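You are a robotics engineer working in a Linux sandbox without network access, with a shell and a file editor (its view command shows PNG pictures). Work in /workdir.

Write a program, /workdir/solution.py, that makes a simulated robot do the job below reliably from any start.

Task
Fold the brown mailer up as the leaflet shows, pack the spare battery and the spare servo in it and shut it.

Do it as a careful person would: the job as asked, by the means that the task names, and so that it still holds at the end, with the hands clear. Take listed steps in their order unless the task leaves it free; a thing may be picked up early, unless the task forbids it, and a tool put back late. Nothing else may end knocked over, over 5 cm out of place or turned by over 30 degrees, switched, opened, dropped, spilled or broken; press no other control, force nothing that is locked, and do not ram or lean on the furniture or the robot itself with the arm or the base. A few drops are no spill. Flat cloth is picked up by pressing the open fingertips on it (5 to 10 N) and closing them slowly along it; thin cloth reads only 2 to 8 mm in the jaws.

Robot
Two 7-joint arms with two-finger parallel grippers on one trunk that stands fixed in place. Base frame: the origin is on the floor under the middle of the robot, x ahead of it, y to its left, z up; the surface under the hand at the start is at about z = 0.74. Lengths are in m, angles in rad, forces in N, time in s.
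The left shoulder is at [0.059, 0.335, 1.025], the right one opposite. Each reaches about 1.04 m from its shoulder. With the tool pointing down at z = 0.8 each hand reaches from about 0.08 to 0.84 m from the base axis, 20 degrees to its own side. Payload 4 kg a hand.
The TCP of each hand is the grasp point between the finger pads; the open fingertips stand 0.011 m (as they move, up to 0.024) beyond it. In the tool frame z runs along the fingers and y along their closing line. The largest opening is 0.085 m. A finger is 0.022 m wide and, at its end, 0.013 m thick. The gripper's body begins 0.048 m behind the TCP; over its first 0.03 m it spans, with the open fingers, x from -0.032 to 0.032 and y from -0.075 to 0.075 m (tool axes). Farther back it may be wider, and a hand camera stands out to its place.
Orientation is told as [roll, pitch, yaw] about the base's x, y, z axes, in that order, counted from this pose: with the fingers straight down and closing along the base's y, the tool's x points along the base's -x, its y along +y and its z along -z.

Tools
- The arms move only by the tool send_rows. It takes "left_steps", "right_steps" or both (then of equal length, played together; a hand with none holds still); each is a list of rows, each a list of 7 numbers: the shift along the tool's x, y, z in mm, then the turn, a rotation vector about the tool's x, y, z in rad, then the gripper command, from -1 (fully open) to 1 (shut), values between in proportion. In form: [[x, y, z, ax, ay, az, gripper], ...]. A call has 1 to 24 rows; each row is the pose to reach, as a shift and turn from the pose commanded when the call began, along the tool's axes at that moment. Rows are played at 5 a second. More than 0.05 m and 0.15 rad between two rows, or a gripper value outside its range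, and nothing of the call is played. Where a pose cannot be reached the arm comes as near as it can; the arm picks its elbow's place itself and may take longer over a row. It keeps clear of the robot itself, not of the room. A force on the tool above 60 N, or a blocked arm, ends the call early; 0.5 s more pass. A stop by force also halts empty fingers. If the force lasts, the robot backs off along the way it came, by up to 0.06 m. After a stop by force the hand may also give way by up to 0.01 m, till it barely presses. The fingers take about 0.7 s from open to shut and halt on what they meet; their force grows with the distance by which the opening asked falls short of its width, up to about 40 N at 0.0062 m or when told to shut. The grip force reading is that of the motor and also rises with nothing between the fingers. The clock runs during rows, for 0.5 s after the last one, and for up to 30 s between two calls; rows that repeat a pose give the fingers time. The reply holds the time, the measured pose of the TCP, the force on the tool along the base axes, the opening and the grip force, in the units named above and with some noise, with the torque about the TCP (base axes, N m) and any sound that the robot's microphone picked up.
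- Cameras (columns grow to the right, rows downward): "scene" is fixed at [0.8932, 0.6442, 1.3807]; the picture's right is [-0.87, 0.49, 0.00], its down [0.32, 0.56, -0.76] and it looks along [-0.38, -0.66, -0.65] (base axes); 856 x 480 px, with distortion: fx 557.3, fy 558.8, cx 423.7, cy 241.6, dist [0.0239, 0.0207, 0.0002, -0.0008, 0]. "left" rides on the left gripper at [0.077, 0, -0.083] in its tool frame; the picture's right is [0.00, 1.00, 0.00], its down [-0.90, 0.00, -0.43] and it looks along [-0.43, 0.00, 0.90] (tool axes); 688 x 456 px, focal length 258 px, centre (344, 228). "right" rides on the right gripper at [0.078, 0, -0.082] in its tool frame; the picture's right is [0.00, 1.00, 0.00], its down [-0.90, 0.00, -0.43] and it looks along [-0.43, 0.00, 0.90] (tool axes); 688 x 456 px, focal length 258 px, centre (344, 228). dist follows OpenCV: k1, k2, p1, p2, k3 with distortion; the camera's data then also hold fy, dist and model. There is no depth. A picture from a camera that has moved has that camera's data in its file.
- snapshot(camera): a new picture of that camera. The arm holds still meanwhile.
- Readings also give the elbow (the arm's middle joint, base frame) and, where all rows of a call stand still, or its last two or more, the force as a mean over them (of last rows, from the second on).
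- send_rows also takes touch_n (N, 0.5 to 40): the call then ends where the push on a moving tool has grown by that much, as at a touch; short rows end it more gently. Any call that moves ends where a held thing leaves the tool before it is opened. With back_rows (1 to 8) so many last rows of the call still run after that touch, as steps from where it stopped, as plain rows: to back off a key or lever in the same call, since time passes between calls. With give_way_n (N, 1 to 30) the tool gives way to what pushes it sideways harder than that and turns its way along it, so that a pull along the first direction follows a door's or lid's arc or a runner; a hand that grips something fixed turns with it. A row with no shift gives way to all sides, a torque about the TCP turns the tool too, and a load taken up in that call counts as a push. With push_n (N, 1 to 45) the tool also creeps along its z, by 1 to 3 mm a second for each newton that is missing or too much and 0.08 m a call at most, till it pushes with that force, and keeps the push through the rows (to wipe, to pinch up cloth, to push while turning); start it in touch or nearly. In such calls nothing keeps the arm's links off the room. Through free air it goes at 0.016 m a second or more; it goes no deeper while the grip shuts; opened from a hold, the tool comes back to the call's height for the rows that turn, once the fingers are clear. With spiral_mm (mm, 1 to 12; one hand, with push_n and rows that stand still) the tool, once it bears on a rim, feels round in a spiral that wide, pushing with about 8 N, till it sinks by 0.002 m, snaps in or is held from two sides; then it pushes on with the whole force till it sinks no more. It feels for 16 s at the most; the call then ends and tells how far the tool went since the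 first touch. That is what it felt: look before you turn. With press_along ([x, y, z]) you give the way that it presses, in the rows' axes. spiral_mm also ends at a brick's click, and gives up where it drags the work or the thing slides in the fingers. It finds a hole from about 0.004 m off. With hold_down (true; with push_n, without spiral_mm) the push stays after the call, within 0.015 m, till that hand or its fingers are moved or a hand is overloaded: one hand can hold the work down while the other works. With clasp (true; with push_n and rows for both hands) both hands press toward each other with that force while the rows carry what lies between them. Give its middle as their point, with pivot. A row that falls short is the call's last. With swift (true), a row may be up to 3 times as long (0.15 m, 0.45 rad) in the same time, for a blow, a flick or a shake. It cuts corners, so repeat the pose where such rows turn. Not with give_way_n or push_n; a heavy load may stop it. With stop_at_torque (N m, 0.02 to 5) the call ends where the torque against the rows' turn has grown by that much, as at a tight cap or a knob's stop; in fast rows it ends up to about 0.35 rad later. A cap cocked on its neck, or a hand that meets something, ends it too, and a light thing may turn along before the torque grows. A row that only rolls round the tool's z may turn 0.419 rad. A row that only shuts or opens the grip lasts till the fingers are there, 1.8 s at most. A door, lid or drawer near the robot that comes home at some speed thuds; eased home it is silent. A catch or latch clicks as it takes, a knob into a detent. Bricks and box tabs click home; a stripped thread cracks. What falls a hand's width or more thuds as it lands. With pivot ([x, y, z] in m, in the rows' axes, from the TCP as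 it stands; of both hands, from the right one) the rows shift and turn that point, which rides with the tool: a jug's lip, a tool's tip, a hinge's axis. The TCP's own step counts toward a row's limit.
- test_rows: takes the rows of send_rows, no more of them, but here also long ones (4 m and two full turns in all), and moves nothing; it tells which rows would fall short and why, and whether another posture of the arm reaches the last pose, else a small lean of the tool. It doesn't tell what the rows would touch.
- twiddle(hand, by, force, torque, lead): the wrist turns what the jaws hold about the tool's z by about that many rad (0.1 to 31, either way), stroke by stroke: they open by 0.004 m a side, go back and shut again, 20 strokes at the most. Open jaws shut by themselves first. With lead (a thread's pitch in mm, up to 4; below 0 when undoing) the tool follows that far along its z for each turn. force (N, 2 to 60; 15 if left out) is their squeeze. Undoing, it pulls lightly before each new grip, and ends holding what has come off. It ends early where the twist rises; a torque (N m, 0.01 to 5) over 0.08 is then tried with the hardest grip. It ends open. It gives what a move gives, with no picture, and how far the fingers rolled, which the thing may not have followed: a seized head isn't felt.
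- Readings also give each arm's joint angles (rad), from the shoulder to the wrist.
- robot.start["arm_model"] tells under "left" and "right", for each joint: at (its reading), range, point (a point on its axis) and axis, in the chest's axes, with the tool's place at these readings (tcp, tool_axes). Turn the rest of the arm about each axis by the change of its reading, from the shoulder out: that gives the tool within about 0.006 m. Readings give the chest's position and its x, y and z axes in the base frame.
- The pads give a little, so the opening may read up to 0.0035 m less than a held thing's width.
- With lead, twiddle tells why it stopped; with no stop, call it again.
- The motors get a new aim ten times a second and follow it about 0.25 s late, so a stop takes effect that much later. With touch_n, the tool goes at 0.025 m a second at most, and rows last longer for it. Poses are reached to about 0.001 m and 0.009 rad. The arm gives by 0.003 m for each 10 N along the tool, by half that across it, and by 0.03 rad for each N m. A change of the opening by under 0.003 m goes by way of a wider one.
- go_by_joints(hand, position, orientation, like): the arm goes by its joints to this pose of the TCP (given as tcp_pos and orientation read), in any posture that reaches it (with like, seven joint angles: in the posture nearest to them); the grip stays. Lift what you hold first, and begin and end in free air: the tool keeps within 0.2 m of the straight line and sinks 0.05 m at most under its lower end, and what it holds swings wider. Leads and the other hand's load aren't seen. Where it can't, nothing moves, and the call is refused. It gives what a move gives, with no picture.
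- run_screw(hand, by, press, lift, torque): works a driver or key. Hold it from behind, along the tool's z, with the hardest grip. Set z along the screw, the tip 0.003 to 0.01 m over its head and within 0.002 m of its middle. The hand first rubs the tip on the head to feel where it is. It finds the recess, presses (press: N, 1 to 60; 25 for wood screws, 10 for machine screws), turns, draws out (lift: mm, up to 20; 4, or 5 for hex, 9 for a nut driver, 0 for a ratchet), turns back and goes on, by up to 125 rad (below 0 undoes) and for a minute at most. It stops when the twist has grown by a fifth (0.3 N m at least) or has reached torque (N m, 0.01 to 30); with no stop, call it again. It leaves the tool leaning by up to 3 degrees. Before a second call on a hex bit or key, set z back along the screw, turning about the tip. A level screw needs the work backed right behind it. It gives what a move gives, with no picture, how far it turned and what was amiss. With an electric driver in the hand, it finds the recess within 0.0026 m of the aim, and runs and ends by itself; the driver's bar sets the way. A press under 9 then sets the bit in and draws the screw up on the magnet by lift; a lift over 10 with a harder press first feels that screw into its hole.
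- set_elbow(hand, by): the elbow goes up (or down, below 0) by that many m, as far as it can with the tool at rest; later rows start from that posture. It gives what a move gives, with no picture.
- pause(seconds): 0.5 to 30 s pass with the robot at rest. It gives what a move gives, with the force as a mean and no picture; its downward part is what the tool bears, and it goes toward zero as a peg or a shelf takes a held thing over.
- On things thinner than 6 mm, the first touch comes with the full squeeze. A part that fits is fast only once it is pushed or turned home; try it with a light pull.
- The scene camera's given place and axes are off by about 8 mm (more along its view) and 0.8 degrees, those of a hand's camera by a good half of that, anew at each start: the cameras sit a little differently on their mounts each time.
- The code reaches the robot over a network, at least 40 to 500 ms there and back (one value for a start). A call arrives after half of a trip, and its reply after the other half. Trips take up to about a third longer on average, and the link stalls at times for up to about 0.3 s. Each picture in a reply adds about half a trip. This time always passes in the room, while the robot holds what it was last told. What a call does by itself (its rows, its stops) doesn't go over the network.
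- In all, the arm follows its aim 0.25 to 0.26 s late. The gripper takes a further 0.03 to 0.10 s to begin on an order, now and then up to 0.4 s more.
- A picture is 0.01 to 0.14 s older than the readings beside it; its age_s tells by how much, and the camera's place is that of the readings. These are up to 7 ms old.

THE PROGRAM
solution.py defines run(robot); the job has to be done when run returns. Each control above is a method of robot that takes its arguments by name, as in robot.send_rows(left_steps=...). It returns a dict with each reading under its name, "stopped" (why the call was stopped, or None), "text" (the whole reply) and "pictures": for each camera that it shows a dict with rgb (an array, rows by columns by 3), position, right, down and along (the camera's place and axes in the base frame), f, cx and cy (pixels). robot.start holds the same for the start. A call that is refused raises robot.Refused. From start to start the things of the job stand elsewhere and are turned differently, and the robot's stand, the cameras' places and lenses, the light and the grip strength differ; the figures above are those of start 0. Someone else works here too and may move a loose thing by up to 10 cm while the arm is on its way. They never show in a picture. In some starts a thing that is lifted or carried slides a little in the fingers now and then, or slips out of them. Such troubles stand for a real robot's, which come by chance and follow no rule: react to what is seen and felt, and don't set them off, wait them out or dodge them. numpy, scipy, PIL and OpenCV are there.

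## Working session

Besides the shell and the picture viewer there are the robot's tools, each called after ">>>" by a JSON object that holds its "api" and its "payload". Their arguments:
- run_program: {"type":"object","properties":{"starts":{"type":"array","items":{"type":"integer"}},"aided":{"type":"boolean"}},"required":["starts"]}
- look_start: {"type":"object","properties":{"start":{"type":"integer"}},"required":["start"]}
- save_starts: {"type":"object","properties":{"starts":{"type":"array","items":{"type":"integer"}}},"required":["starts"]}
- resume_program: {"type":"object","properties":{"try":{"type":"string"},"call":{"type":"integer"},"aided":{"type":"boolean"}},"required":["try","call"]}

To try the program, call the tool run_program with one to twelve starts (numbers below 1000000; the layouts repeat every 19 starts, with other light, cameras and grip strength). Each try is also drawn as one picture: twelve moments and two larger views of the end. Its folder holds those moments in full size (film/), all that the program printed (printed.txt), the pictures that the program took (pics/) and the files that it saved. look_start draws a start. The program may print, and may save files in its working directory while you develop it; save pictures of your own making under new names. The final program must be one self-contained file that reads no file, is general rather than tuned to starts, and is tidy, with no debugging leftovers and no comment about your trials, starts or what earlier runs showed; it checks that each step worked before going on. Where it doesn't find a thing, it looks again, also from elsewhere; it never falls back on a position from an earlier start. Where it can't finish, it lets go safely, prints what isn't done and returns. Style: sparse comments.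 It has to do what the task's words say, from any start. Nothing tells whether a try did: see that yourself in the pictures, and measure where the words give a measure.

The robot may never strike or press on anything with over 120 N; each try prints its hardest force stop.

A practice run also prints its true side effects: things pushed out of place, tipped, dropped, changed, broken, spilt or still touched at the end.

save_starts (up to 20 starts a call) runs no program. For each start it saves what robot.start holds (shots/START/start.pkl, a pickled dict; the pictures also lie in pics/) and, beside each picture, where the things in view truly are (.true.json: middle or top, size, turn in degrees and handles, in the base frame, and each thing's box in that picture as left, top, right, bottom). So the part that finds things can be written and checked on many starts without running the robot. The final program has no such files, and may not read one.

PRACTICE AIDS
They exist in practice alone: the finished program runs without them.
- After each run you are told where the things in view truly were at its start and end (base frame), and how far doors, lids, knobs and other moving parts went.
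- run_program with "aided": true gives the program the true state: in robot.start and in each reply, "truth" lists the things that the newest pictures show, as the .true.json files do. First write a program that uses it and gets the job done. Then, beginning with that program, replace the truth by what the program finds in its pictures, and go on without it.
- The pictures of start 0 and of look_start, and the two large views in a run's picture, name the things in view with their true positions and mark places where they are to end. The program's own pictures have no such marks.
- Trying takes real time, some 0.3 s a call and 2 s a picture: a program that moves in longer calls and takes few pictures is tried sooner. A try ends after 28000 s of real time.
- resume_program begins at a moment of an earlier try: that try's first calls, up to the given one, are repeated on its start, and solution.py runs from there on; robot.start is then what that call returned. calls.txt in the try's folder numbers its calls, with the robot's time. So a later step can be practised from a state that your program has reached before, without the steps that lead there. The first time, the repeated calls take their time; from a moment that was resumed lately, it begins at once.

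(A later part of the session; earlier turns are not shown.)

```bash
cd /workdir; cat src/e_table.py src/f_poses.py src/g_bench.py
```

```text
class Table:
    """A map of the table top: how far each place is from its edge and from what stands on it."""
    CELL = 4

    def __init__(self, views, frame, items):
        self.grid = table_grid(frame.origin[2], self.CELL)
        covered = self.mask([frame.to_base(BLANK.filling({}))]) | self.grown(self.mask([[p] for p in items]), 44)
        covered = self.grown(covered, 12)
        known = self.grown(covered, 16) & ~covered
        maps = [(view.side, *view.from_above(self.grid)) for view in views]
        patches = []
        for side in SIDES:
            tones = [(np.log(blur(rgb, .9) + 10) @ TINTS, shown) for s, rgb, shown in maps if s == side]
            usual = np.median(np.vstack([tone[known & shown] for tone, shown in tones]), 0)
            for tone, shown in tones:
                steep = np.sqrt((np.array(np.gradient(tone, axis=(0, 1))) ** 2).sum((0, 3)))
                even = shown & (steep < .07) & (abs(tone - usual) < (1.5, .55, .3)).all(2)
                patches.append(cv2.connectedComponents(self.grown(even, -8).astype('u1'))[1])
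        free = known.copy()
        for _, patch in itertools.product(range(2), patches):
            met = np.bincount(patch[free], minlength=patch.max() + 1) > 25
            free |= met[patch] & (patch > 0)
        free &= ~known | np.any(patches, 0)
        top = np.zeros(free.shape, 'u1')
        cv2.fillConvexPoly(top, cv2.convexHull(cv2.findNonZero(self.grown(self.grown(free, -12), 26).astype('u1'))), 1)
        free = self.grown(self.grown(free | covered, 34), -20)
        self.inside = self.distance(top > 0) - self.distance(top == 0)
        self.clear = self.distance(free | (self.inside < 12))

    def cells(self, points):
        return (np.asarray(points)[..., :2] - self.grid[0, 0, :2]) / self.CELL

    def at(self, field, points):
        i, j = np.moveaxis(np.clip(np.round(self.cells(points)).astype(int), 0, np.array(field.shape) - 1), -1, 0)
        return field[i, j]

    def mask(self, clouds):
        mask = np.zeros(self.grid.shape[:2], bool)
        for points in clouds:
            i, j = np.clip(np.round(self.cells(points)).astype(int), 0, np.array(mask.shape) - 1).T
            mask[i, j] = True
        return mask

    def distance(self, mask):
        return cv2.distanceTransform(mask.astype('u1'), cv2.DIST_L2, 5) * self.CELL

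    def grown(self, mask, by):
        return self.distance(~mask) <= by if by > 0 else self.distance(mask) > -by

    def lack(self, field, origins, points, margin):
        """By how much the worst of the points, set off from each origin, misses the margin."""
        return np.maximum(margin - self.at(field, origins[..., None, :] + points), 0).max(-1)

    def work_places(self, arms):
        """Where to lay the blank for raising its front and back, and where for all the rest."""
        z, R = self.grid[0, 0, 2], rot(Z, -90)
        origins = np.array([(x, y, z) for x in range(315, 600, 5) for y in range(-180, 220, 10)])

        def both(*points):
            return np.array([(s * x, y, 0) for x, y in points for s in SIDES]) @ R.T

        def with_tuck_hand(s):
            return (self.lack(self.inside, origins, V(s * 28, -98.5, 0)[None] @ R.T, 10)
                    + self.lack(self.inside, origins, V(-s * 160, 0, 0)[None] @ R.T, 30)
                    + np.maximum(arms.stretch(s, origins + R @ V(0, 265, 24)) - 690, 0))

        rim = BLANK.points[::3]
        first = (np.where(origins[:, 1] < 0, with_tuck_hand(RIGHT), with_tuck_hand(LEFT))
                 + self.lack(self.inside, origins, both((78, -46)), 10)
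                 + self.lack(self.clear, origins, np.vstack([rim @ R.T, both((15, 264))]), 8)
                 + np.linalg.norm((origins - V(335, 20, z)) * (.03, .06, 0), axis=1))
        second = (self.lack(self.inside, origins, both((200, -26)), 8)
                  + self.lack(self.clear, origins, np.vstack([rim[rim[:, 1] < 100] @ R.T, both((230, 0))]), 12)
                  + np.linalg.norm((origins - V(450, 10, z)) * .06, axis=1))
        third = (self.lack(self.inside, origins, both((80, -50)), 20) + self.lack(self.clear, origins, both((110, 100)), 12)
                 + np.linalg.norm((origins - V(440, 10, z)) * .06, axis=1))
        return [Frame(*origins[cost.argmin(), :2], -90, z) for cost in (first, second, third)]

    def route(self, start, goal, points):
        """Frames from start to goal that turn the blank where there is most room."""
        pivot, turn = V(0, 60, 0), wrap(goal.yaw - start.yaw)
        a, b = start.to_base(pivot), goal.to_base(pivot)
        vias = (a + b) / 2 + np.array([(x, y, 0) for x in range(-150, 151, 15) for y in range(-150, 151, 15)])

        def along(via, k):
            share = np.interp(k, [0, .2, .8, 1], [0, 0, 1, 1]) if abs(turn) > 20 else k
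            middle = via + (a - via) * max(0, 1 - k / .3) + (b - via) * max(0, k / .3 - 7 / 3)
            return middle, start.yaw + turn * share

        cost = .1 * (np.linalg.norm(vias - a, axis=1) ** 2 + np.linalg.norm(vias - b, axis=1) ** 2) ** .5
        for k in np.linspace(0, 1, 21):
            middle, yaw = along(vias, k)
            turned = (points - pivot) @ rot(Z, yaw).T
            cost += (self.lack(self.clear, middle, turned, 10) + self.lack(self.inside, middle, np.zeros((1, 3)), 100)
                     + np.maximum(170 - middle[:, 0] - turned[:, 0].min(), 0) / 2)
        frames = [start]
        for k in np.linspace(0, 1, 400):
            middle, yaw = along(vias[cost.argmin()], k)
            frame = Frame(*(middle - rot(Z, yaw) @ pivot)[:2], yaw, a[2])
            if frame.apart(frames[-1]) > 6:
                frames.append(frame)
        return frames + [goal]

    def parking(self, taken, item, others, arms, s):
        """A place for the item that is clear of the area taken."""
        places = self.grid + V(0, 0, 12)
        stretch = arms.stretch(s, places)
        margins = [self.inside - 40, self.clear - 65, self.distance(~taken) - 55, 670 - stretch, stretch - 290,
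                   places[..., 0] - 230, 90 - s * places[..., 1], *[np.linalg.norm(places - p, axis=2) - 85 for p in others]]
        cost = np.maximum(-np.array(margins), 0).sum(0) + .03 * np.linalg.norm(places - item, axis=2)
        return places[np.unravel_index(cost.argmin(), cost.shape)]


TINTS = np.array([[1 / 3, 1 / 3, 1 / 3], [2.5, 0, -2.5], [-1.25, 2.5, -1.25]]).T


def swung(out, a, up=Z):
    return out * cosd(a) + up * sind(a)


def bulge(R, direction, points=TIP):
    return float((points @ R.T @ direction).max())


def against(hinge, out, a, length, inset, R):
    """Shut fingers on the outer side of a flap at angle a, their end `inset` from its free edge."""
    along, normal, axis = swung(out, a), swung(out, a - 90), np.cross(out, Z)
    edge, finger = hinge + length * along + 1.5 * normal, unit(R[:, 2] - axis * (R[:, 2] @ axis))
    if finger @ normal > 0:
        aside = np.cross(axis, finger)
        return put(edge + inset * finger + aside * bulge(R, -aside), R)
    return put(edge - inset * along + normal * bulge(R, -normal), R)


def under(hinge, out, a, length, R):
    return against(hinge, out, a, length, np.interp(a, [0, 45, 70], [10, 12, 15]), R)


def ear_pose(s, end, wall, a):
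    """Shut fingers on the outer face of the ear of the front (end -1) or back (end 1) wall."""
    keys = EAR_HAND[end]
    R = hand(*[np.interp(a, keys[0], values) for values in keys[1:]], s)
    wall += np.interp(a, [0, 20, 70, 120], [0, 4, 4, 0 if end < 0 else -8])
    inward = swung(end * Y, wall + 90)
    normal = swung(s * X, a - 90, inward)
    spot = V(s * 75, end * 46.5, 1.5) + 25 * swung(end * Y, wall) + 28 * swung(s * X, a, inward)
    return put(spot + normal * (1.5 + bulge(R, -normal, np.vstack([TIP, TIP - 12 * Z]))), R)


def ear_view(s):
    return put((s * 150, -80, 110), hand(270, 20, -5, s))


def ear_grip(s, back, gap, away=0):
    turn = rot(X, back - 90)
    R = turn @ hand(270, 0, -20, s)
    return opened(put(V(s * 75, 46.5, 1.5) + turn @ V(0, -19, 27) - R[:, 2] * away, R), gap)


def side_pose(s, outer, top, inner, inset, lean):
    """Shut fingers on the outer face of the inner wall."""
    hinge = V(s * 78.3, 0, 1.5) + 53 * swung(s * X, outer) + 6.9 * swung(s * X, outer + top)
    pose = against(hinge, s * X, outer + top + inner, 50.8, inset, hand(270, lean, -10, s))
    return shifted(pose, 0, 0, max(0, .5 + bulge(pose[1], -Z) - pose[0][2] - 24 * pose[1][2, 2]))


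def iron_pose(s, top, lean, force):
    """The fingertips' end on the ridge over the top strip, pressing with that force."""
    normal = swung(s * X, 90 - lean)
    ridge = V(s * 78.3, 0, 54.5) + 6.9 * swung(s * X, 90 + top) + 3 * normal
    return put(ridge - force * normal * V(.8, 0, .4), hand(270, lean, -8, s))


def straddle(s, outer, height, lean, gap):
    """The open hand over a side wall, the end of its outer pad on the outer wall."""
    R, gap = hand(270, lean, -10, s), 4 * round(gap / 4)
    spot = V(s * 78.3, 0, 1.5) + height * swung(s * X, outer) + 1.5 * swung(s * X, outer - 90)
    return put(spot, R, gap, (0, np.sign(R[0, 1]) * s * gap / 2))


def lid_axes(back, lid):
    return V(0, 46.5, 1.5) + 53.1 * swung(Y, back), swung(Y, back + lid), swung(Y, back + lid + 90)


def wing_pose(s, back, lid, a):
    """One finger of the open hand on a wing, the other behind the lid."""
    hinge, along, inward = lid_axes(back, lid)
    R = rot(X, back - 90) @ hand(0, 68, 0, s)
    finger, normal = np.sign(R[:, 1] @ inward), swung(s * X, a - 90, inward)
    spot = hinge + 50 * along + s * 67.3 * X + 31 * swung(s * X, a, inward)
    spot += normal * (1.5 + bulge(R, -normal, FINGER * (1, finger, 1)))
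    gap = 4 * round((44 if a < 85 else (spot - hinge) @ inward - 1.5 + np.interp(a, [85, 110], [12, 0])) / 4)
    return put(spot, R, gap, (0, finger * (gap / 2 + 3)))


def tuck_grip(back, lid, tuck, gap, away=0):
    hinge, along, inward = lid_axes(back, lid)
    R = rot(X, back + lid + tuck - 90) @ hand(0, 72)
    return opened(put(hinge + 89.5 * along + 32 * X + 28 * swung(along, tuck, inward) - R[:, 2] * away, R), gap)


def corner_pose(back, slope, inset, tilt, gap):
    """The open hand over the corner of lid and tuck, the end of its rear pad on the lid."""
    hinge, along, inward = lid_axes(back, slope - back)
    R, gap = rot(X, tilt) @ hand(180, 20), 4 * round(gap / 4)
    return put(hinge + (89.5 - inset) * along - 1.5 * inward + 32 * X, R, gap, (-11, np.sign(R[1, 1]) * gap / 2))


def corner_key(slope, tuck):
    """The numbers for corner_pose at which the front pad bends the tuck to this angle."""
    span = -25 * X - 1.5 * Z - 28 * swung(X, tuck) - 1.5 * swung(X, tuck - 90)
    return slope, 25, wrap(slope + np.degrees(np.arctan2(span[2], span[0]))), norm(span)


FINGER = np.array([(s * x, y, z) for x, y, z in ((11, -3, 0), (11, 3.5, 0), (7.5, 10, -6)) for s in SIDES])
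# Ear angles, and the hand's heading and leans at each.
EAR_HAND = {1: ([0, 40, 80, 120, 160], [178, 145, 105, 90, 90], [47, 45, 35, 30, 28], [-3, -14, -24, -25, -25]),
            -1: ([0, 60, 160], [270, 270, 270], [20, 20, 12], [-5, -8, -6])}


class Bench:
    """The two hands, and what their cameras last told about the table, the mailer and the items."""

    def __init__(self, robot):
        self.arms = Arms(robot)
        self.mount = {s: np.zeros(6) for s in SIDES}
        self.z, self.frame, self.table, self.carried = 740., None, None, None
        self.angles, self.doubt, self.items, self.packed, self.holding = {}, {}, {}, {}, {}

    def view(self, s):
        picture = self.arms.call('snapshot', camera=NAME[s])['pictures'][NAME[s]]
        return View(picture, s, self.mount[s], [self.arms.pose(k) for k in SIDES])

    def views_from(self, x, y, apart, height, heading):
        self.arms.reach({s: (V(x, y - s * apart, self.z + height), hand(s * heading), 85) for s in SIDES})
        return [self.view(s) for s in SIDES]

    def survey(self):
        """Finds the flat blank and the items, maps the table and corrects the cameras' mounts."""
        views = self.views_from(430, 30, 150, 350, 180) + self.views_from(510, 60, 170, 300, 0)
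        frame, score = find_blank(views, self.z)
        check(score > .15, 'the flat mailer was not found')
        x, y, _ = frame.to_base((0, 50, 0))
        views += self.views_from(max(x, 400), y, 120, 200, -90)
        self.frame = fit(views, frame, {}, {}, spans=(14, 14, 8, 5, 3, 3), calibrate=True)[0]
        check(min(fit([view], self.frame, {}, {}, spans=(2,))[2] for view in views[-2:]) > .6, 'the mailer has moved')
        s = self.nearer_hand(self.frame.origin)
        self.arms.reach({s: put(self.frame.to_base((0, 30, 25)), hand(-s * 90)), -s: shifted(self.arms.aim[-s], 0, s * 80, 0)})
        check(self.arms.play({s: [shifted(self.arms.aim[s], 0, 0, -45)]}, step=2, touch_n=3), 'the table was not felt')
        self.arms.wait(.5)
        self.z = self.arms.tip(s)[2] - 3
        self.arms.lift(s)
        self.frame = fit(views, Frame(*self.frame.origin[:2], self.frame.yaw, self.z), {}, {}, calibrate=True)[0]
        self.find_items(views)
        self.table = Table(views, self.frame, list(self.items.values()))

    def find_items(self, views):
        for item in ITEMS.keys() - self.packed.keys():
            spot = find_item(views, item, self.frame)
            if spot is None:
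                spot = find_item(views + self.views_from(400, 0, 220, 350, 90), item, self.frame)
            check(spot is not None, f'the {item} was not found')
            self.items[item] = spot

    def overview(self, unsure=()):
        """Looks at the mailer from high above."""
        self.let_go()
        x, y, _ = self.frame.origin
        self.rise(230)
        views = self.views_from(np.clip(x + 40, 430, 520), np.clip(y, -60, 100), 150, 290, 0)
        self.locate(views, dict(unsure))
        return views

    def inspect(self, *sides, unsure):
        """Looks at the upper parts of the box from the front and the side."""
        self.reach({s: put((s * 165, -80, 190), hand(0, 45, 0, s), 85) for s in sides})
        self.look(unsure=unsure)

    def look(self, *sides, unsure=()):
        self.locate([self.view(s) for s in sides or SIDES], dict(unsure))

    def locate(self, views, unsure):
        """Updates the frame and the angles. `unsure` gives the ranges of the creases that may be anywhere."""
        known = ~BLANK.beyond(unsure)
        spread = {name: 5 for name, a in self.angles.items() if a and name[0] != 'top'}
        frame, angles, share = fit(views, self.frame, self.angles, spread, known)
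        if share < .5:
            again = fit(views, search(views, self.frame, self.angles, known), self.angles, spread, known)
            frame, angles, share = again if again[2] > share + .1 else (frame, angles, share)
        check(share > .3, 'the mailer is not in sight')
        for k, (name, (low, high)) in enumerate(unsure.items()):
            panels = BLANK.beyond([name]) & ~BLANK.beyond(list(unsure)[k + 1:])
            angles[name] = max(sweep(low, high, 2), key=lambda a: sum(
                view.support(frame, {**angles, name: a}, panels) for view in views))
            spread[name] = 3
        if unsure:
            frame, angles, _ = fit(views, frame, angles, spread, spans=(6, 4, 3))
        self.frame, self.angles = frame, angles

    def angle(self, *names):
        return [self.angles.get(name, 0) for name in names]

    def room_at(self, pose):
        """How far the hand keeps from the card, at this pose in the room and on its way down to it."""
        card = self.frame.to_base(BLANK.filling(self.angles))
        return min(clearance(shifted(pose, *-pose[1][:, 2] * d), card[card[:, 2] > self.z + 8]) for d in (0, 40, 80, 120))

    def nearer_hand(self, point):
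        return min(SIDES, key=lambda s: norm(point - self.arms.shoulder[s]))

    def reach(self, goals, top=0):
        self.arms.reach({s: self.frame.pose(pose) for s, pose in goals.items()}, self.z + top)

    def arrive(self, goals, top=0, unsure=()):
        """Brings the hands to poses at the mailer and makes sure that it is still there."""
        before = self.frame
        self.reach(goals, top)
        self.look(unsure=unsure)
        check(self.frame.apart(before) < 20, 'the mailer has moved')

    def move(self, s, poses, step=25):
        stopped = self.arms.play({s: [self.frame.pose(pose) for pose in poses]}, step)
        check(not stopped, f'the {NAME[s]} hand was stopped ({stopped})')

    def nudge(self, s, *by):
        self.arms.play({s: [shifted(self.arms.aim[s], *self.frame.R @ V(*by))]})

    def rise(self, height):
        low = [s for s in SIDES if self.arms.tip(s)[2] < self.z + height - 5]
        if low:
            self.arms.play({s: [shifted(self.arms.aim[s], 0, 0, self.z + height - self.arms.tip(s)[2])] for s in low}, 40)

    def let_go(self, *sides, by=70):
        for s in sides or SIDES:
            if s in self.holding:
                self.arms.lift(s, by=by, gap=self.holding.pop(s))

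    def hold_flat(self, s, spot, R, force, bias, other, top):
        """Presses the blank on the table, leaning against the push that is to come."""
        pose = put((*spot, bulge(R, -Z) + 5), R)
        self.arrive({s: shifted(pose, 0, 0, 35), -s: other}, top)
        self.holding[s] = None
        self.move(s, [shifted(pose, 0, 0, 12), shifted(pose, 0, 0, 3), pose])
        self.arms.bear(s, force)
        if any(bias):
            self.arms.bear(s, force, .8 * (self.frame.R @ V(*bias, 0) + self.arms.force(s) * (1, 1, 0)))

    def hold_front(self, s, other, place):
        """Pinches the front wall, takes the mailer to its place by it and presses it down."""
        def pinch(z, gap):
            return opened(put((s * 42, -46.5 - 40 * cosd(self.angles['front']), z), hand(0, 20, 0, s)), gap)

        if s in self.holding:
            return self.arrive({-s: other})
        self.let_go(-s)
        self.arrive({s: pinch(85, 26), -s: shifted(other, -s * 40, 0, 30)}, 150)
        self.holding[s] = 26
        self.move(s, [pinch(75, 26), pinch(35, 26), pinch(35, 26), pinch(35, 0), pinch(35, 0)])
        check(self.arms.gap(s) < 8, 'the front wall was not pinched')
        if self.frame.apart(place) > 20:
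            self.frame = place
            self.reach({-s: shifted(other, -s * 40, 0, 80)})
            self.move(s, [pinch(35, 0)] * 2, 10)
        self.arms.bear(s, 12)
        self.arrive({-s: other})

    def hold_rim(self, s, other):
        """Presses on top of a side wall."""
        def rim(above):
            return put((s * 79.8, -15, 58.5 + above), hand(0, 15, -20, s), 0, (-4, 0))

        if s in self.holding:
            return self.arrive({-s: other})
        self.let_go(-s)
        self.arrive({s: rim(25), -s: other}, 150)
        self.holding[s] = None
        self.move(s, [rim(6), rim(2)])
        self.arms.bear(s, 35)
        self.look()
```

```bash
cd /workdir; cat src/h_job.py
```

```text
class Job(Bench):
    def lay_out(self):
        self.survey()
        self.places = self.table.work_places(self.arms)

    def sight(self, item):
        """Looks at the item from near by. Returns the hand, and the best pose for it with the item's offset from it."""
        spot = self.items[item]
        s, near = self.nearer_hand(spot), self.angles and norm(spot - self.frame.to_base((0, 50, 0))) < 240
        heading = 180 - s * 80
        hover = put(spot + (200 if near else 110) * Z - 45 * hand(heading)[:, 0], hand(heading), 70)
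        self.arms.reach({s: hover, -s: self.arms.rest(-s)}, self.z + (230 if self.angles else 35))
        found = find_grip(self.view(s), item, spot)
        check(found, f'the {item} has moved')
        ways = sorted([found, (found[0].moved(0, 0, 180), -found[1])], key=lambda way: abs(wrap(way[0].yaw - 90 - heading)))
        ways = [(grip.pose(opened(put((0, 0, 5.5), hand(-90, lean, -8)), ITEMS[item].width + 22)), offset)
                for lean in (0, 12, -12) for grip, offset in ways]
        self.items[item] = found[0].to_base((0, found[1], 12))
        return s, *(max(ways, key=lambda way: min(self.room_at(way[0]), 8)) if near else ways[0])

    def pick(self, s, item, pose):
        self.arms.reach({s: shifted(pose, *-120 * pose[1][:, 2])})
        self.arms.play({s: [shifted(pose, *-22 * pose[1][:, 2])]})
        self.holding[s] = pose[2]
        check(not self.arms.play({s: [pose]}, step=5, touch_n=5), f'a finger came down on the {item}')
        self.arms.play({s: [opened(pose, gap) for gap in (pose[2] - 16, pose[2] - 22, 0, 0)]})
        check(self.arms.gap(s) > 10, f'the {item} was not gripped')
        self.carried = s, item, self.arms.aim[s]
        self.arms.play({s: [shifted(self.arms.aim[s], *-d * pose[1][:, 2]) for d in (5, 25)]})

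    def put_down(self, s, item, pose):
        """Lowers the held item till it rests, opens a little and draws back."""
        self.arms.play({s: [shifted(pose, 0, 0, 14)]})
        self.carried = None
        check(self.arms.gap(s) > 10, f'the {item} slipped out')
        self.holding[s] = gap = self.arms.gap(s) + 10
        self.arms.play({s: [shifted(pose, 0, 0, -1)]}, step=3, touch_n=4)
        free = opened(self.arms.aim[s], gap)
        self.arms.play({s: [free] * 3 + [shifted(free, *-free[1][:, 2] * d) for d in (6, 20, 75)]})
        del self.holding[s]

    def set_down(self, s, item, pose):
        self.arms.reach({s: shifted(pose, 0, 0, 25)}, self.z + (254 if self.angles else 60))
        self.put_down(s, item, pose)

    def clear_way(self, taken):
        """Sets aside an item that lies in the area taken, if there is one."""
        room = self.table.distance(~taken)
        for item, spot in self.items.items():
            if self.table.at(room, spot) < 38:
                others = [p for other, p in self.items.items() if other != item]
                place = self.table.parking(taken, spot, others, self.arms, self.nearer_hand(spot))
                if self.table.at(room, place) < self.table.at(room, spot) + 12:
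                    continue
                s, pose, _ = self.sight(item)
                self.pick(s, item, pose)
                self.set_down(s, item, opened(shifted(pose, *place - self.items[item]), 0))
                return True
        return False

    def herd(self, stage):
        """Clasps the blank between two fingertips and slides it to the place for this stage."""
        goal, filling = self.places[stage], BLANK.filling({}, 8)
        near_half = np.vstack([filling[filling[:, 1] < 100], [(s * x, y, 0) for s in SIDES for x, y in FINGER_ROOM]])
        outline = near_half if stage else np.vstack([filling, [(-140, 68, 0), (140, 68, 0), (0, 265, 0)]])
        for _ in range(9):
            self.find_items(self.overview())
            route = self.table.route(self.frame, goal, outline)
            later = [] if stage else self.table.route(goal, self.places[1], near_half)
            taken = self.table.mask([f.to_base(outline) for f in route] + [f.to_base(near_half) for f in later])
            if self.clear_way(self.table.grown(taken, 6)):
                continue
            if self.frame.apart(goal) < 8:
                return
            route, clasp = max((self.clasp(route, ends) for ends in CLASPS[stage]), key=lambda c: len(c[0]))
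            check(len(route) > 1, 'the mailer is out of reach')
            before = self.frame
            self.arrive({s: clasp(s, 9, 45) for s in SIDES}, 80 + 70 * stage)
            close = [(7, 15), (7, 4), (7, .3), (3, .3), (0, .3), (-2, .3), (-2, .3)]
            stopped = self.arms.play({s: [self.frame.pose(clasp(s, *k)) for k in close]
                                      + [f.pose(clasp(s, -2, .3)) for f in route[1:] + route[-1:]] for s in SIDES})
            if stopped:
                self.arms.lift(*SIDES)
                self.frame = before
                raise Failed('the hands were stopped while sliding the mailer: ' + stopped)
            self.frame = route[-1]
            self.arms.play({s: [self.frame.pose(clasp(s, *k)) for k in ((0, .3), (4, 1), (6, 10), (6, 90))] for s in SIDES})
            self.look()
            if self.frame.apart(goal) < 8:
                return
        raise Failed('the mailer did not get to its place')

    def clasp(self, route, ends):
        """As much of the route as the hands can follow at these two edges, and their poses there."""
        ends = sorted((V(*end, 0) for end in ends), key=lambda end: self.frame.to_base(end)[1])
        spot, out = dict(zip(SIDES, ends)), dict(zip(SIDES, (unit(ends[0] - ends[1]), unit(ends[1] - ends[0]))))

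        def within_reach(frame):
            tips = {s: frame.to_base(spot[s] + 11 * out[s] + 24 * Z) for s in SIDES}
            return (frame.R @ out[LEFT])[1] > cosd(58) and all(
                250 < self.arms.stretch(s, tip) < 715 and tip[0] > 190 for s, tip in tips.items())

        route = list(itertools.takewhile(within_reach, route))

        def pose(s, play, z):
            middle = route[len(route) // 2]
            bearing = middle.R.T @ (middle.to_base(spot[s]) - self.arms.shoulder[s])
            camera = out[s] * np.sign(out[s] @ bearing)
            return put(spot[s] + (11 + play) * out[s] + z * Z, hand(np.degrees(np.arctan2(camera[1], camera[0]))))

        return route, pose

    def pry(self, s, hinge, out, length, R, overlap, limit):
        """Lifts a flat flap by friction on its cut edge, so that it stays a little bent."""
        def pose(a, radius, z):
            return put(V(*hinge, z) + radius * swung(out, a) + 11 * out, R)

        self.reach({s: pose(0, length + 5, 14)})
        push = [(5, 4), (5, .5), (2, 0), (0, -1), (-3, -2), (-.7 * overlap, -3), (-overlap, -3.5), (-overlap, -3.5)]
        self.move(s, [pose(0, length + d, z) for d, z in push])
        self.move(s, [pose(a, length - overlap, min(a, 30) / 10 - 3.5) for a in (2, 4, 6, *sweep(9, limit, 4), limit)])
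        away = pose(limit - 5, length + 10, 0)
        self.move(s, [pose(limit, length - overlap / 2, 0), pose(limit, length + 2, 0), away, shifted(away, *20 * out + 25 * Z)])

    def first_hand(self):
        return LEFT if self.places[0].origin[1] < 0 else RIGHT

    def raise_front(self):
        s, R, hinge = self.first_hand(), hand(90), V(0, -46.5, 1.5)
        self.doubt = {'front': (0, 100)} if self.angles else {}
        if self.frame.apart(self.places[0]) > 20:
            self.herd(0)
        self.hold_flat(-s, (-s * 28, 28), hand(135, -20, 26, s), 35, (0, -5), put((-s * 28, -125, 70), R), 120)
        self.look(unsure=self.doubt)
        self.doubt = {'front': (0, 100)}
        if self.angle('front')[0] < 14:
            self.pry(s, (-s * 28, -46.5), -Y, 52, R, 9, 55)
            self.look(unsure={'front': (0, 46)})
            check(self.angles['front'] > 12, 'the front wall did not lift')
        arc = [under(hinge + s * 36 * X, -Y, a, 52, R) for a in sweep(self.angles['front'], 150, 10)]
        self.move(s, [shifted(arc[0], 0, y, z) for y, z in ((-22, 10), (-20, 0), (-8, 0))] + arc + arc[-1:])
        self.arms.wait(8)
        self.move(s, [under(hinge + s * 36 * X, -Y, a, 52, R) for a in (140, 128, 116, *sweep(104, 70, 6))])
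        self.arms.lift(s)
        self.let_go()
        self.angles.update({'front': 86, ('front ear', RIGHT): -10, ('front ear', LEFT): -10})
        self.look(unsure={'front': (0, 110)})
        check(self.angles['front'] > 76, 'the front wall did not stay up')

    def raise_back(self):
        s, self.doubt = -self.first_hand(), {'back': (0, 100), 'tuck': (0, 80)}
        if self.angle('back')[0] > 50:
            return
        if self.frame.apart(self.places[0]) > 25:
            self.herd(0)
        check(self.angle('back')[0] < 15, 'the back wall stands too low to work on and too high to grip')
        if self.angle('tuck')[0] < 35:
            self.bend_tuck(s)

        def grip(a, gap=0):
            R = hand(0, 0, -np.interp(a, [60, 135], [0, 15]), -s)
            radius = np.interp(a, [0, 30], [142.6, 144.6])
            return opened(put(V(s * 10, 46.5, 1.5) + radius * swung(Y, a) - 20.5 * R[:, 2], R), gap)

        self.hold_flat(-s, (-s * 160, 0), hand(90, 28, 0, -s), 30, (0, 0), shifted(grip(0, 56), 0, 11, 60), 140)
        self.look()
        self.holding[s] = 56
        self.move(s, [shifted(grip(0, gap), 0, y, 0) for y, gap in ((11, 56), (6, 42), (2, 28), (0, 14), (0, 0), (0, 0), (0, 0))])
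        self.move(s, [grip(a) for a in sweep(4, 137, 6)])
        self.arms.wait(6)
        self.move(s, [grip(a) for a in sweep(130, 80, 8)] + [grip(80, gap) for gap in (20, 40, 60, 60)] + [shifted(grip(80, 60), 0, 0, 60)])
        del self.holding[s]
        self.let_go()
        self.angles.update(back=78, lid=1, tuck=6)
        self.overview({'back': (0, 100)})
        check(self.angles['back'] > 50, 'the back wall did not stay up')

    def bend_tuck(self, s):
        """Stands the tuck up, to give the fingers something to take the back by."""
        R, hinge = hand(-90, -5, 0, -s), V(s * 15, 189.1, 1.5)
        self.reach({s: put((s * 60, 255, 160), hand(-90))}, 150)
        self.hold_flat(-s, (-s * 25, 155), hand(-62, 15, -30, -s), 30, (0, 4), put((s * 30, 260, 120), hand(-90)), 150)
        self.look()
        if self.angle('tuck')[0] < 14:
            self.pry(s, hinge[:2], Y, 47, hand(-90), 9, 48)
            self.look(unsure={'tuck': (0, 46)})
            check(self.angles['tuck'] > 10, 'the tuck did not lift')
        arc = [under(hinge, Y, a, 47, R) for a in sweep(self.angles['tuck'], 105, 9)]
        back = [under(hinge, Y, a, 47, R) for a in sweep(95, 45, 10)]
        self.move(s, [shifted(arc[0], 0, y, z) for y, z in ((14, 10), (12, 0), (5, 0))] + arc + arc[-1:])
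        self.move(s, back + [shifted(back[-1], 0, 10, z) for z in (10, 60)])
        self.look(unsure={'tuck': (0, 80)})
        self.let_go(by=100)
        check(self.angles['tuck'] > 32, 'the tuck did not stay up')

    def fold_ear(self, s, end):
        wall = 'back' if end > 0 else 'front'
        ear = wall + ' ear', s
        self.doubt = {'back': (45, 95), ear: (-30, 120)}
        self.hold_front(-s, ear_view(s), self.places[1])

        def pose(a):
            return ear_pose(s, end, self.angles[wall], a)

        start = np.clip(self.angle(ear)[0], -25, 40)
        behind = shifted(pose(start), 0, end * 8, 0)
        self.reach({s: shifted(behind, s * 45, 0, 45)})
        self.move(s, [shifted(behind, s * 25, 0, 5), behind] + [pose(a) for a in (*sweep(start, 160, 12), 160)])
        self.arms.wait(5)
        self.move(s, [pose(a) for a in sweep(150, 80, 8)] + [shifted(pose(75), s * x, 0, z) for x, z in ((10, 0), (45, 40), (55, 70))])
        self.angles[ear] = 90
        self.look(unsure=self.doubt)
        check(self.angles[ear] > 70, f'the {NAME[s]} {ear[0]} did not stay in')

    def roll_side(self, s):
        outer, ears = ('outer', s), {(wall + ' ear', s): (40, 120) for wall in ('front', 'back')}
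        self.doubt = {'back': (45, 95), outer: (0, 96), ('inner', s): (0, 100)}
        self.hold_front(-s, ear_view(s), self.places[1])
        if self.angle(outer)[0] < 30:
            self.look(unsure=ears)
            for end, a in zip((-1, 1), self.angle(*ears)):
                if a < 83:
                    self.fold_ear(s, end)
            self.raise_side(s)
        if self.angles[outer] < 80:
            self.iron(s)
        if self.angles['back'] < 78:
            self.hold_back(-s)
        self.lock(s)

    def raise_side(self, s):
        outer, top, inner = ('outer', s), ('top', s), ('inner', s)
        self.doubt = {'back': (45, 95), outer: (0, 96), inner: (0, 100)}
        self.angles[top] = 0
        self.arms.bear(-s, 22)
        if self.angle(inner)[0] < 16:
            self.arrive({s: put((s * 205, -26, 80), hand(180, 0, 0, s))})
            self.pry(s, (s * 133, -26), s * X, 55.3, hand(180, 0, 0, s), 8, 61)
            self.look(unsure={inner: (0, 50)})
            check(self.angles[inner] > 12, f'the {NAME[s]} side did not lift')
        o, i = self.angle(outer, inner)
        keys = [(o, 0, i, 15, 15), (o + 3, 4, i + 15, 17, 17), (o + 22, 7, i + 17, 18, 20), (60, 7, i + 17, 17, 16),
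                (93, 10, i + 17, 15, 12), (92, 15, 95, 14, 12)]
        path = [side_pose(s, *key) for key in keyed(keys, 7)]
        self.reach({s: shifted(path[0], s * 15, 0, 30)})
        self.move(s, [shifted(path[0], s * x, 0, 0) for x in (15, 5)] + path)
        self.arms.wait(1)
        self.move(s, [shifted(path[-1], s * x, 0, z) for x, z in ((0, 12), (5, 26), (15, 42), (35, 58), (65, 66), (95, 60))])
        self.angles[top] = 3
        self.look(unsure={outer: (0, 80), inner: (0, 80)})
        check(self.angles[outer] > 30, f'the {NAME[s]} side did not stay up')

    def iron(self, s):
        """Creases the top strip, which is too narrow to fold along with the inner wall."""
        o, t, i = self.angle(('outer', s), ('top', s), ('inner', s))
        path = [side_pose(s, *key) for key in keyed([(o, t, i, 45, 30), (90, t + 3, i + 3, 45, 30)], 8)]
        keys = (10, 30, 5), (20, 30, 12), (35, 28, 18), (55, 20, 22), (75, 8, 26), (92, 0, 30)
        self.reach({s: shifted(path[0], s * 15, 0, 0)})
        self.move(s, path + [iron_pose(s, *key) for key in keys for _ in range(3)])
        self.arms.wait(6)
        self.move(s, [shifted(iron_pose(s, 90, 0, 0), s * x, 0, z) for x, z in ((0, 2), (4, 10), (12, 22), (20, 40), (20, 55))])
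        self.angles['top', s] = 52
        self.look(unsure={'back': (45, 95)})

    def hold_back(self, s):
        """Holds the back wall upright by its ear, so that the other ear lies wholly inside the side wall."""
        self.let_go(s)
        self.arrive({s: ear_grip(s, self.angles['back'], 28, 50)})
        back = self.angles['back']
        self.holding[s] = 26
        self.move(s, [ear_grip(s, back, gap) for gap in (28, 28, 0, 0)])
        self.move(s, [shifted(ear_grip(s, a, 0), 0, 0, -3) for a in (*sweep(back, 88, 5), 88)])
        self.angles['back'] = 88
        self.look(unsure={'back': (45, 95)})
        check(self.angles['back'] > 80, 'the back wall did not come upright')

    def lock(self, s):
        """Swings the inner wall down between the open fingers and drags its tab into the slot."""
        keys = [(45, 44, 32, 44), (70, 44, 27, 44), (91, 45, 18, 40), (91, 37, 10, 38), (91, 30, 4, 32), (91, 26, 0, 24),
                (91, 27, 0, 20), (91, 28, 0, 16), (91, 29, 0, 12), (91, 31, 0, 8), (91, 31, 0, 4)]
        path = [straddle(s, *key) for key in keyed(keys[2 * (self.angles['outer', s] > 80):], 7)]
        self.reach({s: shifted(path[0], s * 10, 0, 55)})
        self.holding[s], self.arms.heard = 30, ''
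        self.move(s, [shifted(path[0], s * x, 0, z) for x, z in ((5, 25), (3, 10))] + path)
        for height in 25, 19, 13:
            if 'click' not in self.arms.heard:
                self.move(s, [straddle(s, 91, height, 0, 4)])
        self.let_go(s)
        self.angles.update({('outer', s): 90, ('top', s): 85, ('inner', s): 94})
        self.look(unsure={('outer', s): (30, 96)})
        if self.angles['outer', s] > 80:
            seat = put((s * 74, 0, 61), hand(270, 0, -10, s))
            self.move(s, [shifted(seat, 0, 0, z) for z in (25, 12, 3, 0)])
            self.arms.bear(s, 35)
            self.arms.lift(s)
        self.let_go()
        self.angles.update({('top', s): 90, ('inner', s): 90})
        check('click' in self.arms.heard, f'the tab of the {NAME[s]} side did not click home')

    def settle(self):
        """Takes the box to the place where both hands can get at its lid."""
        if self.frame.apart(self.places[2]) > 25:
            self.hold_front(LEFT, put((170, -40, 130), hand(0, 10)), self.places[2])
            self.let_go()

    def pack(self, item):
        self.settle()
        if not self.peer_in(item):
            self.find_items(self.overview())
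        if item in self.packed:
            return
        s, grasp, offset = self.sight(item)
        if self.room_at(grasp) < 4 and not self.in_box(item):
            away = self.frame.moved(*80 * unit((self.frame.origin - self.items[item])[:2]))
            self.hold_front(-s, put((s * 230, -40, 200), hand(90)), away)
            self.let_go()
            s, grasp, offset = self.sight(item)
        check(self.room_at(grasp) > 0, f'there is no room to grip the {item}')
        self.pick(s, item, grasp)
        x, y, _ = self.frame.from_base(self.items[item])
        slot = -np.sign(sum(self.packed.values()) or s)
        pose = put((slot * 27, 8 - offset, 12.5), hand(-90, -slot * 12, -8))
        above = shifted(pose, *-70 * pose[1][:, 2])
        if y > 40:
            x = np.copysign(max(abs(x), 200), x)
            self.arms.reach({s: (self.frame.to_base((x, y, above[0][2])), *self.arms.aim[s][1:])})
        self.reach({s: shifted(above, np.clip(x, -200, 200) - above[0][0], -10, 0)})
        check(self.arms.gap(s) > 10, f'the {item} slipped out')
        self.look(-s)
        self.items[item] = self.frame.to_base((slot * 27, 8, 15))
        self.reach({s: above})
        self.put_down(s, item, self.frame.pose(pose))
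        self.peer_in(item)
        check(item in self.packed, f'the {item} does not lie well in the box')

    def in_box(self, item):
        return (abs(self.frame.from_base(self.items[item])[:2]) < (78, 50)).all()

    def peer_in(self, item):
        """Whether the item is in the box. It counts as packed if it leaves room for the wings and the tuck."""
        if not self.in_box(item):
            return False
        s = min(SIDES, key=lambda s: norm(self.arms.aim[s][0] - self.frame.origin))
        self.arms.reach({s: self.frame.pose(put((-s * 55, -15, 175), hand(0, 0, 0, s))), -s: self.arms.rest(-s)})
        views = [self.view(k) for k in (s, -s)]
        self.locate(views, {})
        found = find_grip(views[0], item, self.frame.to_base((0, 0, 15)))
        if found:
            grip, offset = found
            self.items[item] = grip.to_base((0, offset, 12))
            corners = self.frame.from_base(grip.to_base([(i * 15, offset + j * 22, 0) for i in SIDES for j in SIDES]))
            if abs(corners[:, 0]).max() < 60 and corners[:, 1].min() > -32:
                self.packed[item] = corners[:, 0].mean()
        return bool(found)

    def fold_wing(self, s):
        self.doubt = {('wing', s): (0, 120)}
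        self.settle()
        self.hold_rim(-s, shifted(wing_pose(s, *self.angle('back', 'lid'), 0), s * 60, 10, 20))
        back, lid = self.angle('back', 'lid')
        start, inward = wing_pose(s, back, lid, 0), lid_axes(back, lid)[2]
        keys = (back, lid, 0), (back + 1, 8, 12), (back + 1, 12, 40), (back + 1, 9, 75), (back, 4, 100), (back, 0, 130), (back, 0, 163)
        self.move(s, [shifted(start, s * 60, 10, 0), shifted(start, *s * 30 * X - 10 * inward), shifted(start, *-10 * inward)]
                  + [wing_pose(s, *key) for key in keyed(keys, 8)])
        self.arms.wait(6)
        path = [wing_pose(s, back, 0, a) for a in (152, 140, 128, 116, 108, 101, 95, 89, 83, 77, 70)]
        self.move(s, path + [shifted(path[-1], s * 50, 0, 20)])
        self.angles['wing', s] = 95
        self.inspect(s, unsure=self.doubt)
        check(self.angles['wing', s] > 84, f'the {NAME[s]} wing did not stay in')

    def fold_tuck(self):
        self.doubt = {'tuck': (0, 90)}
        self.settle()
        self.hold_rim(LEFT, tuck_grip(*self.angle('back', 'lid', 'tuck'), 40, 90))
        back, lid, tuck = self.angle('back', 'lid', 'tuck')
        self.move(RIGHT, [tuck_grip(back, lid, tuck, 40, 55)] + [tuck_grip(back, lid, tuck, gap) for gap in (40, 20, 0, 0)]
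                  + [tuck_grip(back, lid, a, 0) for a in sweep(tuck, 100, 7)])
        self.arms.wait(3)
        self.move(RIGHT, [tuck_grip(back, lid, a, 0) for a in sweep(93, 62, 7)]
                  + [tuck_grip(back, lid, 55, gap) for gap in (16, 32, 32)] + [tuck_grip(back, lid, 55, 32, 90)])
        self.angles['tuck'] = 53
        self.inspect(RIGHT, unsure=self.doubt)
        check(self.angles['tuck'] > 35, 'the tuck did not stay bent')

    def shut_lid(self):
        self.doubt = {'lid': (0, 100), 'tuck': (30, 100)}
        self.settle()
        self.hold_rim(LEFT, put((130, 0, 260), hand(180, 20), 80))
        back, lid = self.angle('back', 'lid')
        keys = [(back + lid, 15, 0, 80), (115, 20, -6, 80), (145, 25, -14, 80), (145, 25, -13, 56), corner_key(144, 75),
                corner_key(143, 95), corner_key(143, 113), corner_key(158, 113), (158, 25, 15, 48), (170, 28, 5, 52), (184, 30, 0, 56)]
        if back + lid > 115:
            keys[:2] = [(back + lid, 25, -14, 80)]
        path = [corner_pose(back, *key) for pair in zip(keys, keys[1:]) for key in keyed(pair, 6)]
        self.reach({RIGHT: shifted(path[0], 0, 8, 70)})
        self.move(RIGHT, [shifted(path[0], 0, 8, 0)] + path)
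        self.arms.wait(8)
        self.move(RIGHT, [shifted(path[-1], 0, 0, z) for z in (3, 6, 9, 12, 16, 24, 40, 80)])
        self.let_go()
        self.arms.wait(3)
        self.angles.update(back=91, lid=91, tuck=88)
        self.inspect(*SIDES, unsure={'lid': (0, 94)})
        check(self.angles['back'] + self.angles['lid'] > 172, 'the lid did not stay shut')

    def recover(self):
        """Frees both hands and finds the mailer again."""
        for s in SIDES:
            self.arms.sync(s)
        carried, self.carried = self.carried, None
        if carried and self.arms.gap(carried[0]) > 10:
            self.set_down(*carried)
        for s in SIDES:
            self.holding.setdefault(s, None)
        self.let_go()
        if self.table:
            self.overview(self.doubt)

    def stages(self):
        return [('finding the things', self.lay_out), ('the front wall', self.raise_front), ('the back wall', self.raise_back),
                ('moving the mailer back', self.herd, 1),
                *[('an ear', self.fold_ear, s, end) for s in SIDES for end in (-1, 1)],
                ('the left side', self.roll_side, LEFT), ('the right side', self.roll_side, RIGHT),
                *[('packing the ' + item, self.pack, item) for item in ITEMS],
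                ('the left wing', self.fold_wing, LEFT), ('the tuck', self.fold_tuck), ('the right wing', self.fold_wing, RIGHT),
                ('shutting the lid', self.shut_lid)]

    def attempt(self, name, stage, *args):
        self.doubt = {}
        for tries in range(4):
            try:
                if tries:
                    self.recover()
                for s in SIDES:
                    if s not in self.holding and self.arms.flipped(s):
                        self.arms.unwind(s)
                stage(*args)
                return True
            except (Failed, self.arms.robot.Refused) as trouble:
                print(f'{name}: {trouble}')
        return False


# Pairs of opposite edges to clasp: on the flat blank, and once its back stands.
CLASPS = [[((117, 68), (-117, 68)), ((28, 236), (28, -98.5))], [((189, 24), (-189, 24))]]
FINGER_ROOM = (225, -26), (215, 0), (215, 24), (150, 75), (150, -75)


def run(robot):
    job = Job(robot)
    stages = job.stages()
    while stages and job.attempt(*stages[0]):
        stages.pop(0)
    if stages:
        job.let_go()
        job.rise(230)
        print('Not done: ' + ', '.join(stage[0] for stage in stages))
    else:
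        print('The mailer is folded, packed and shut.')
```

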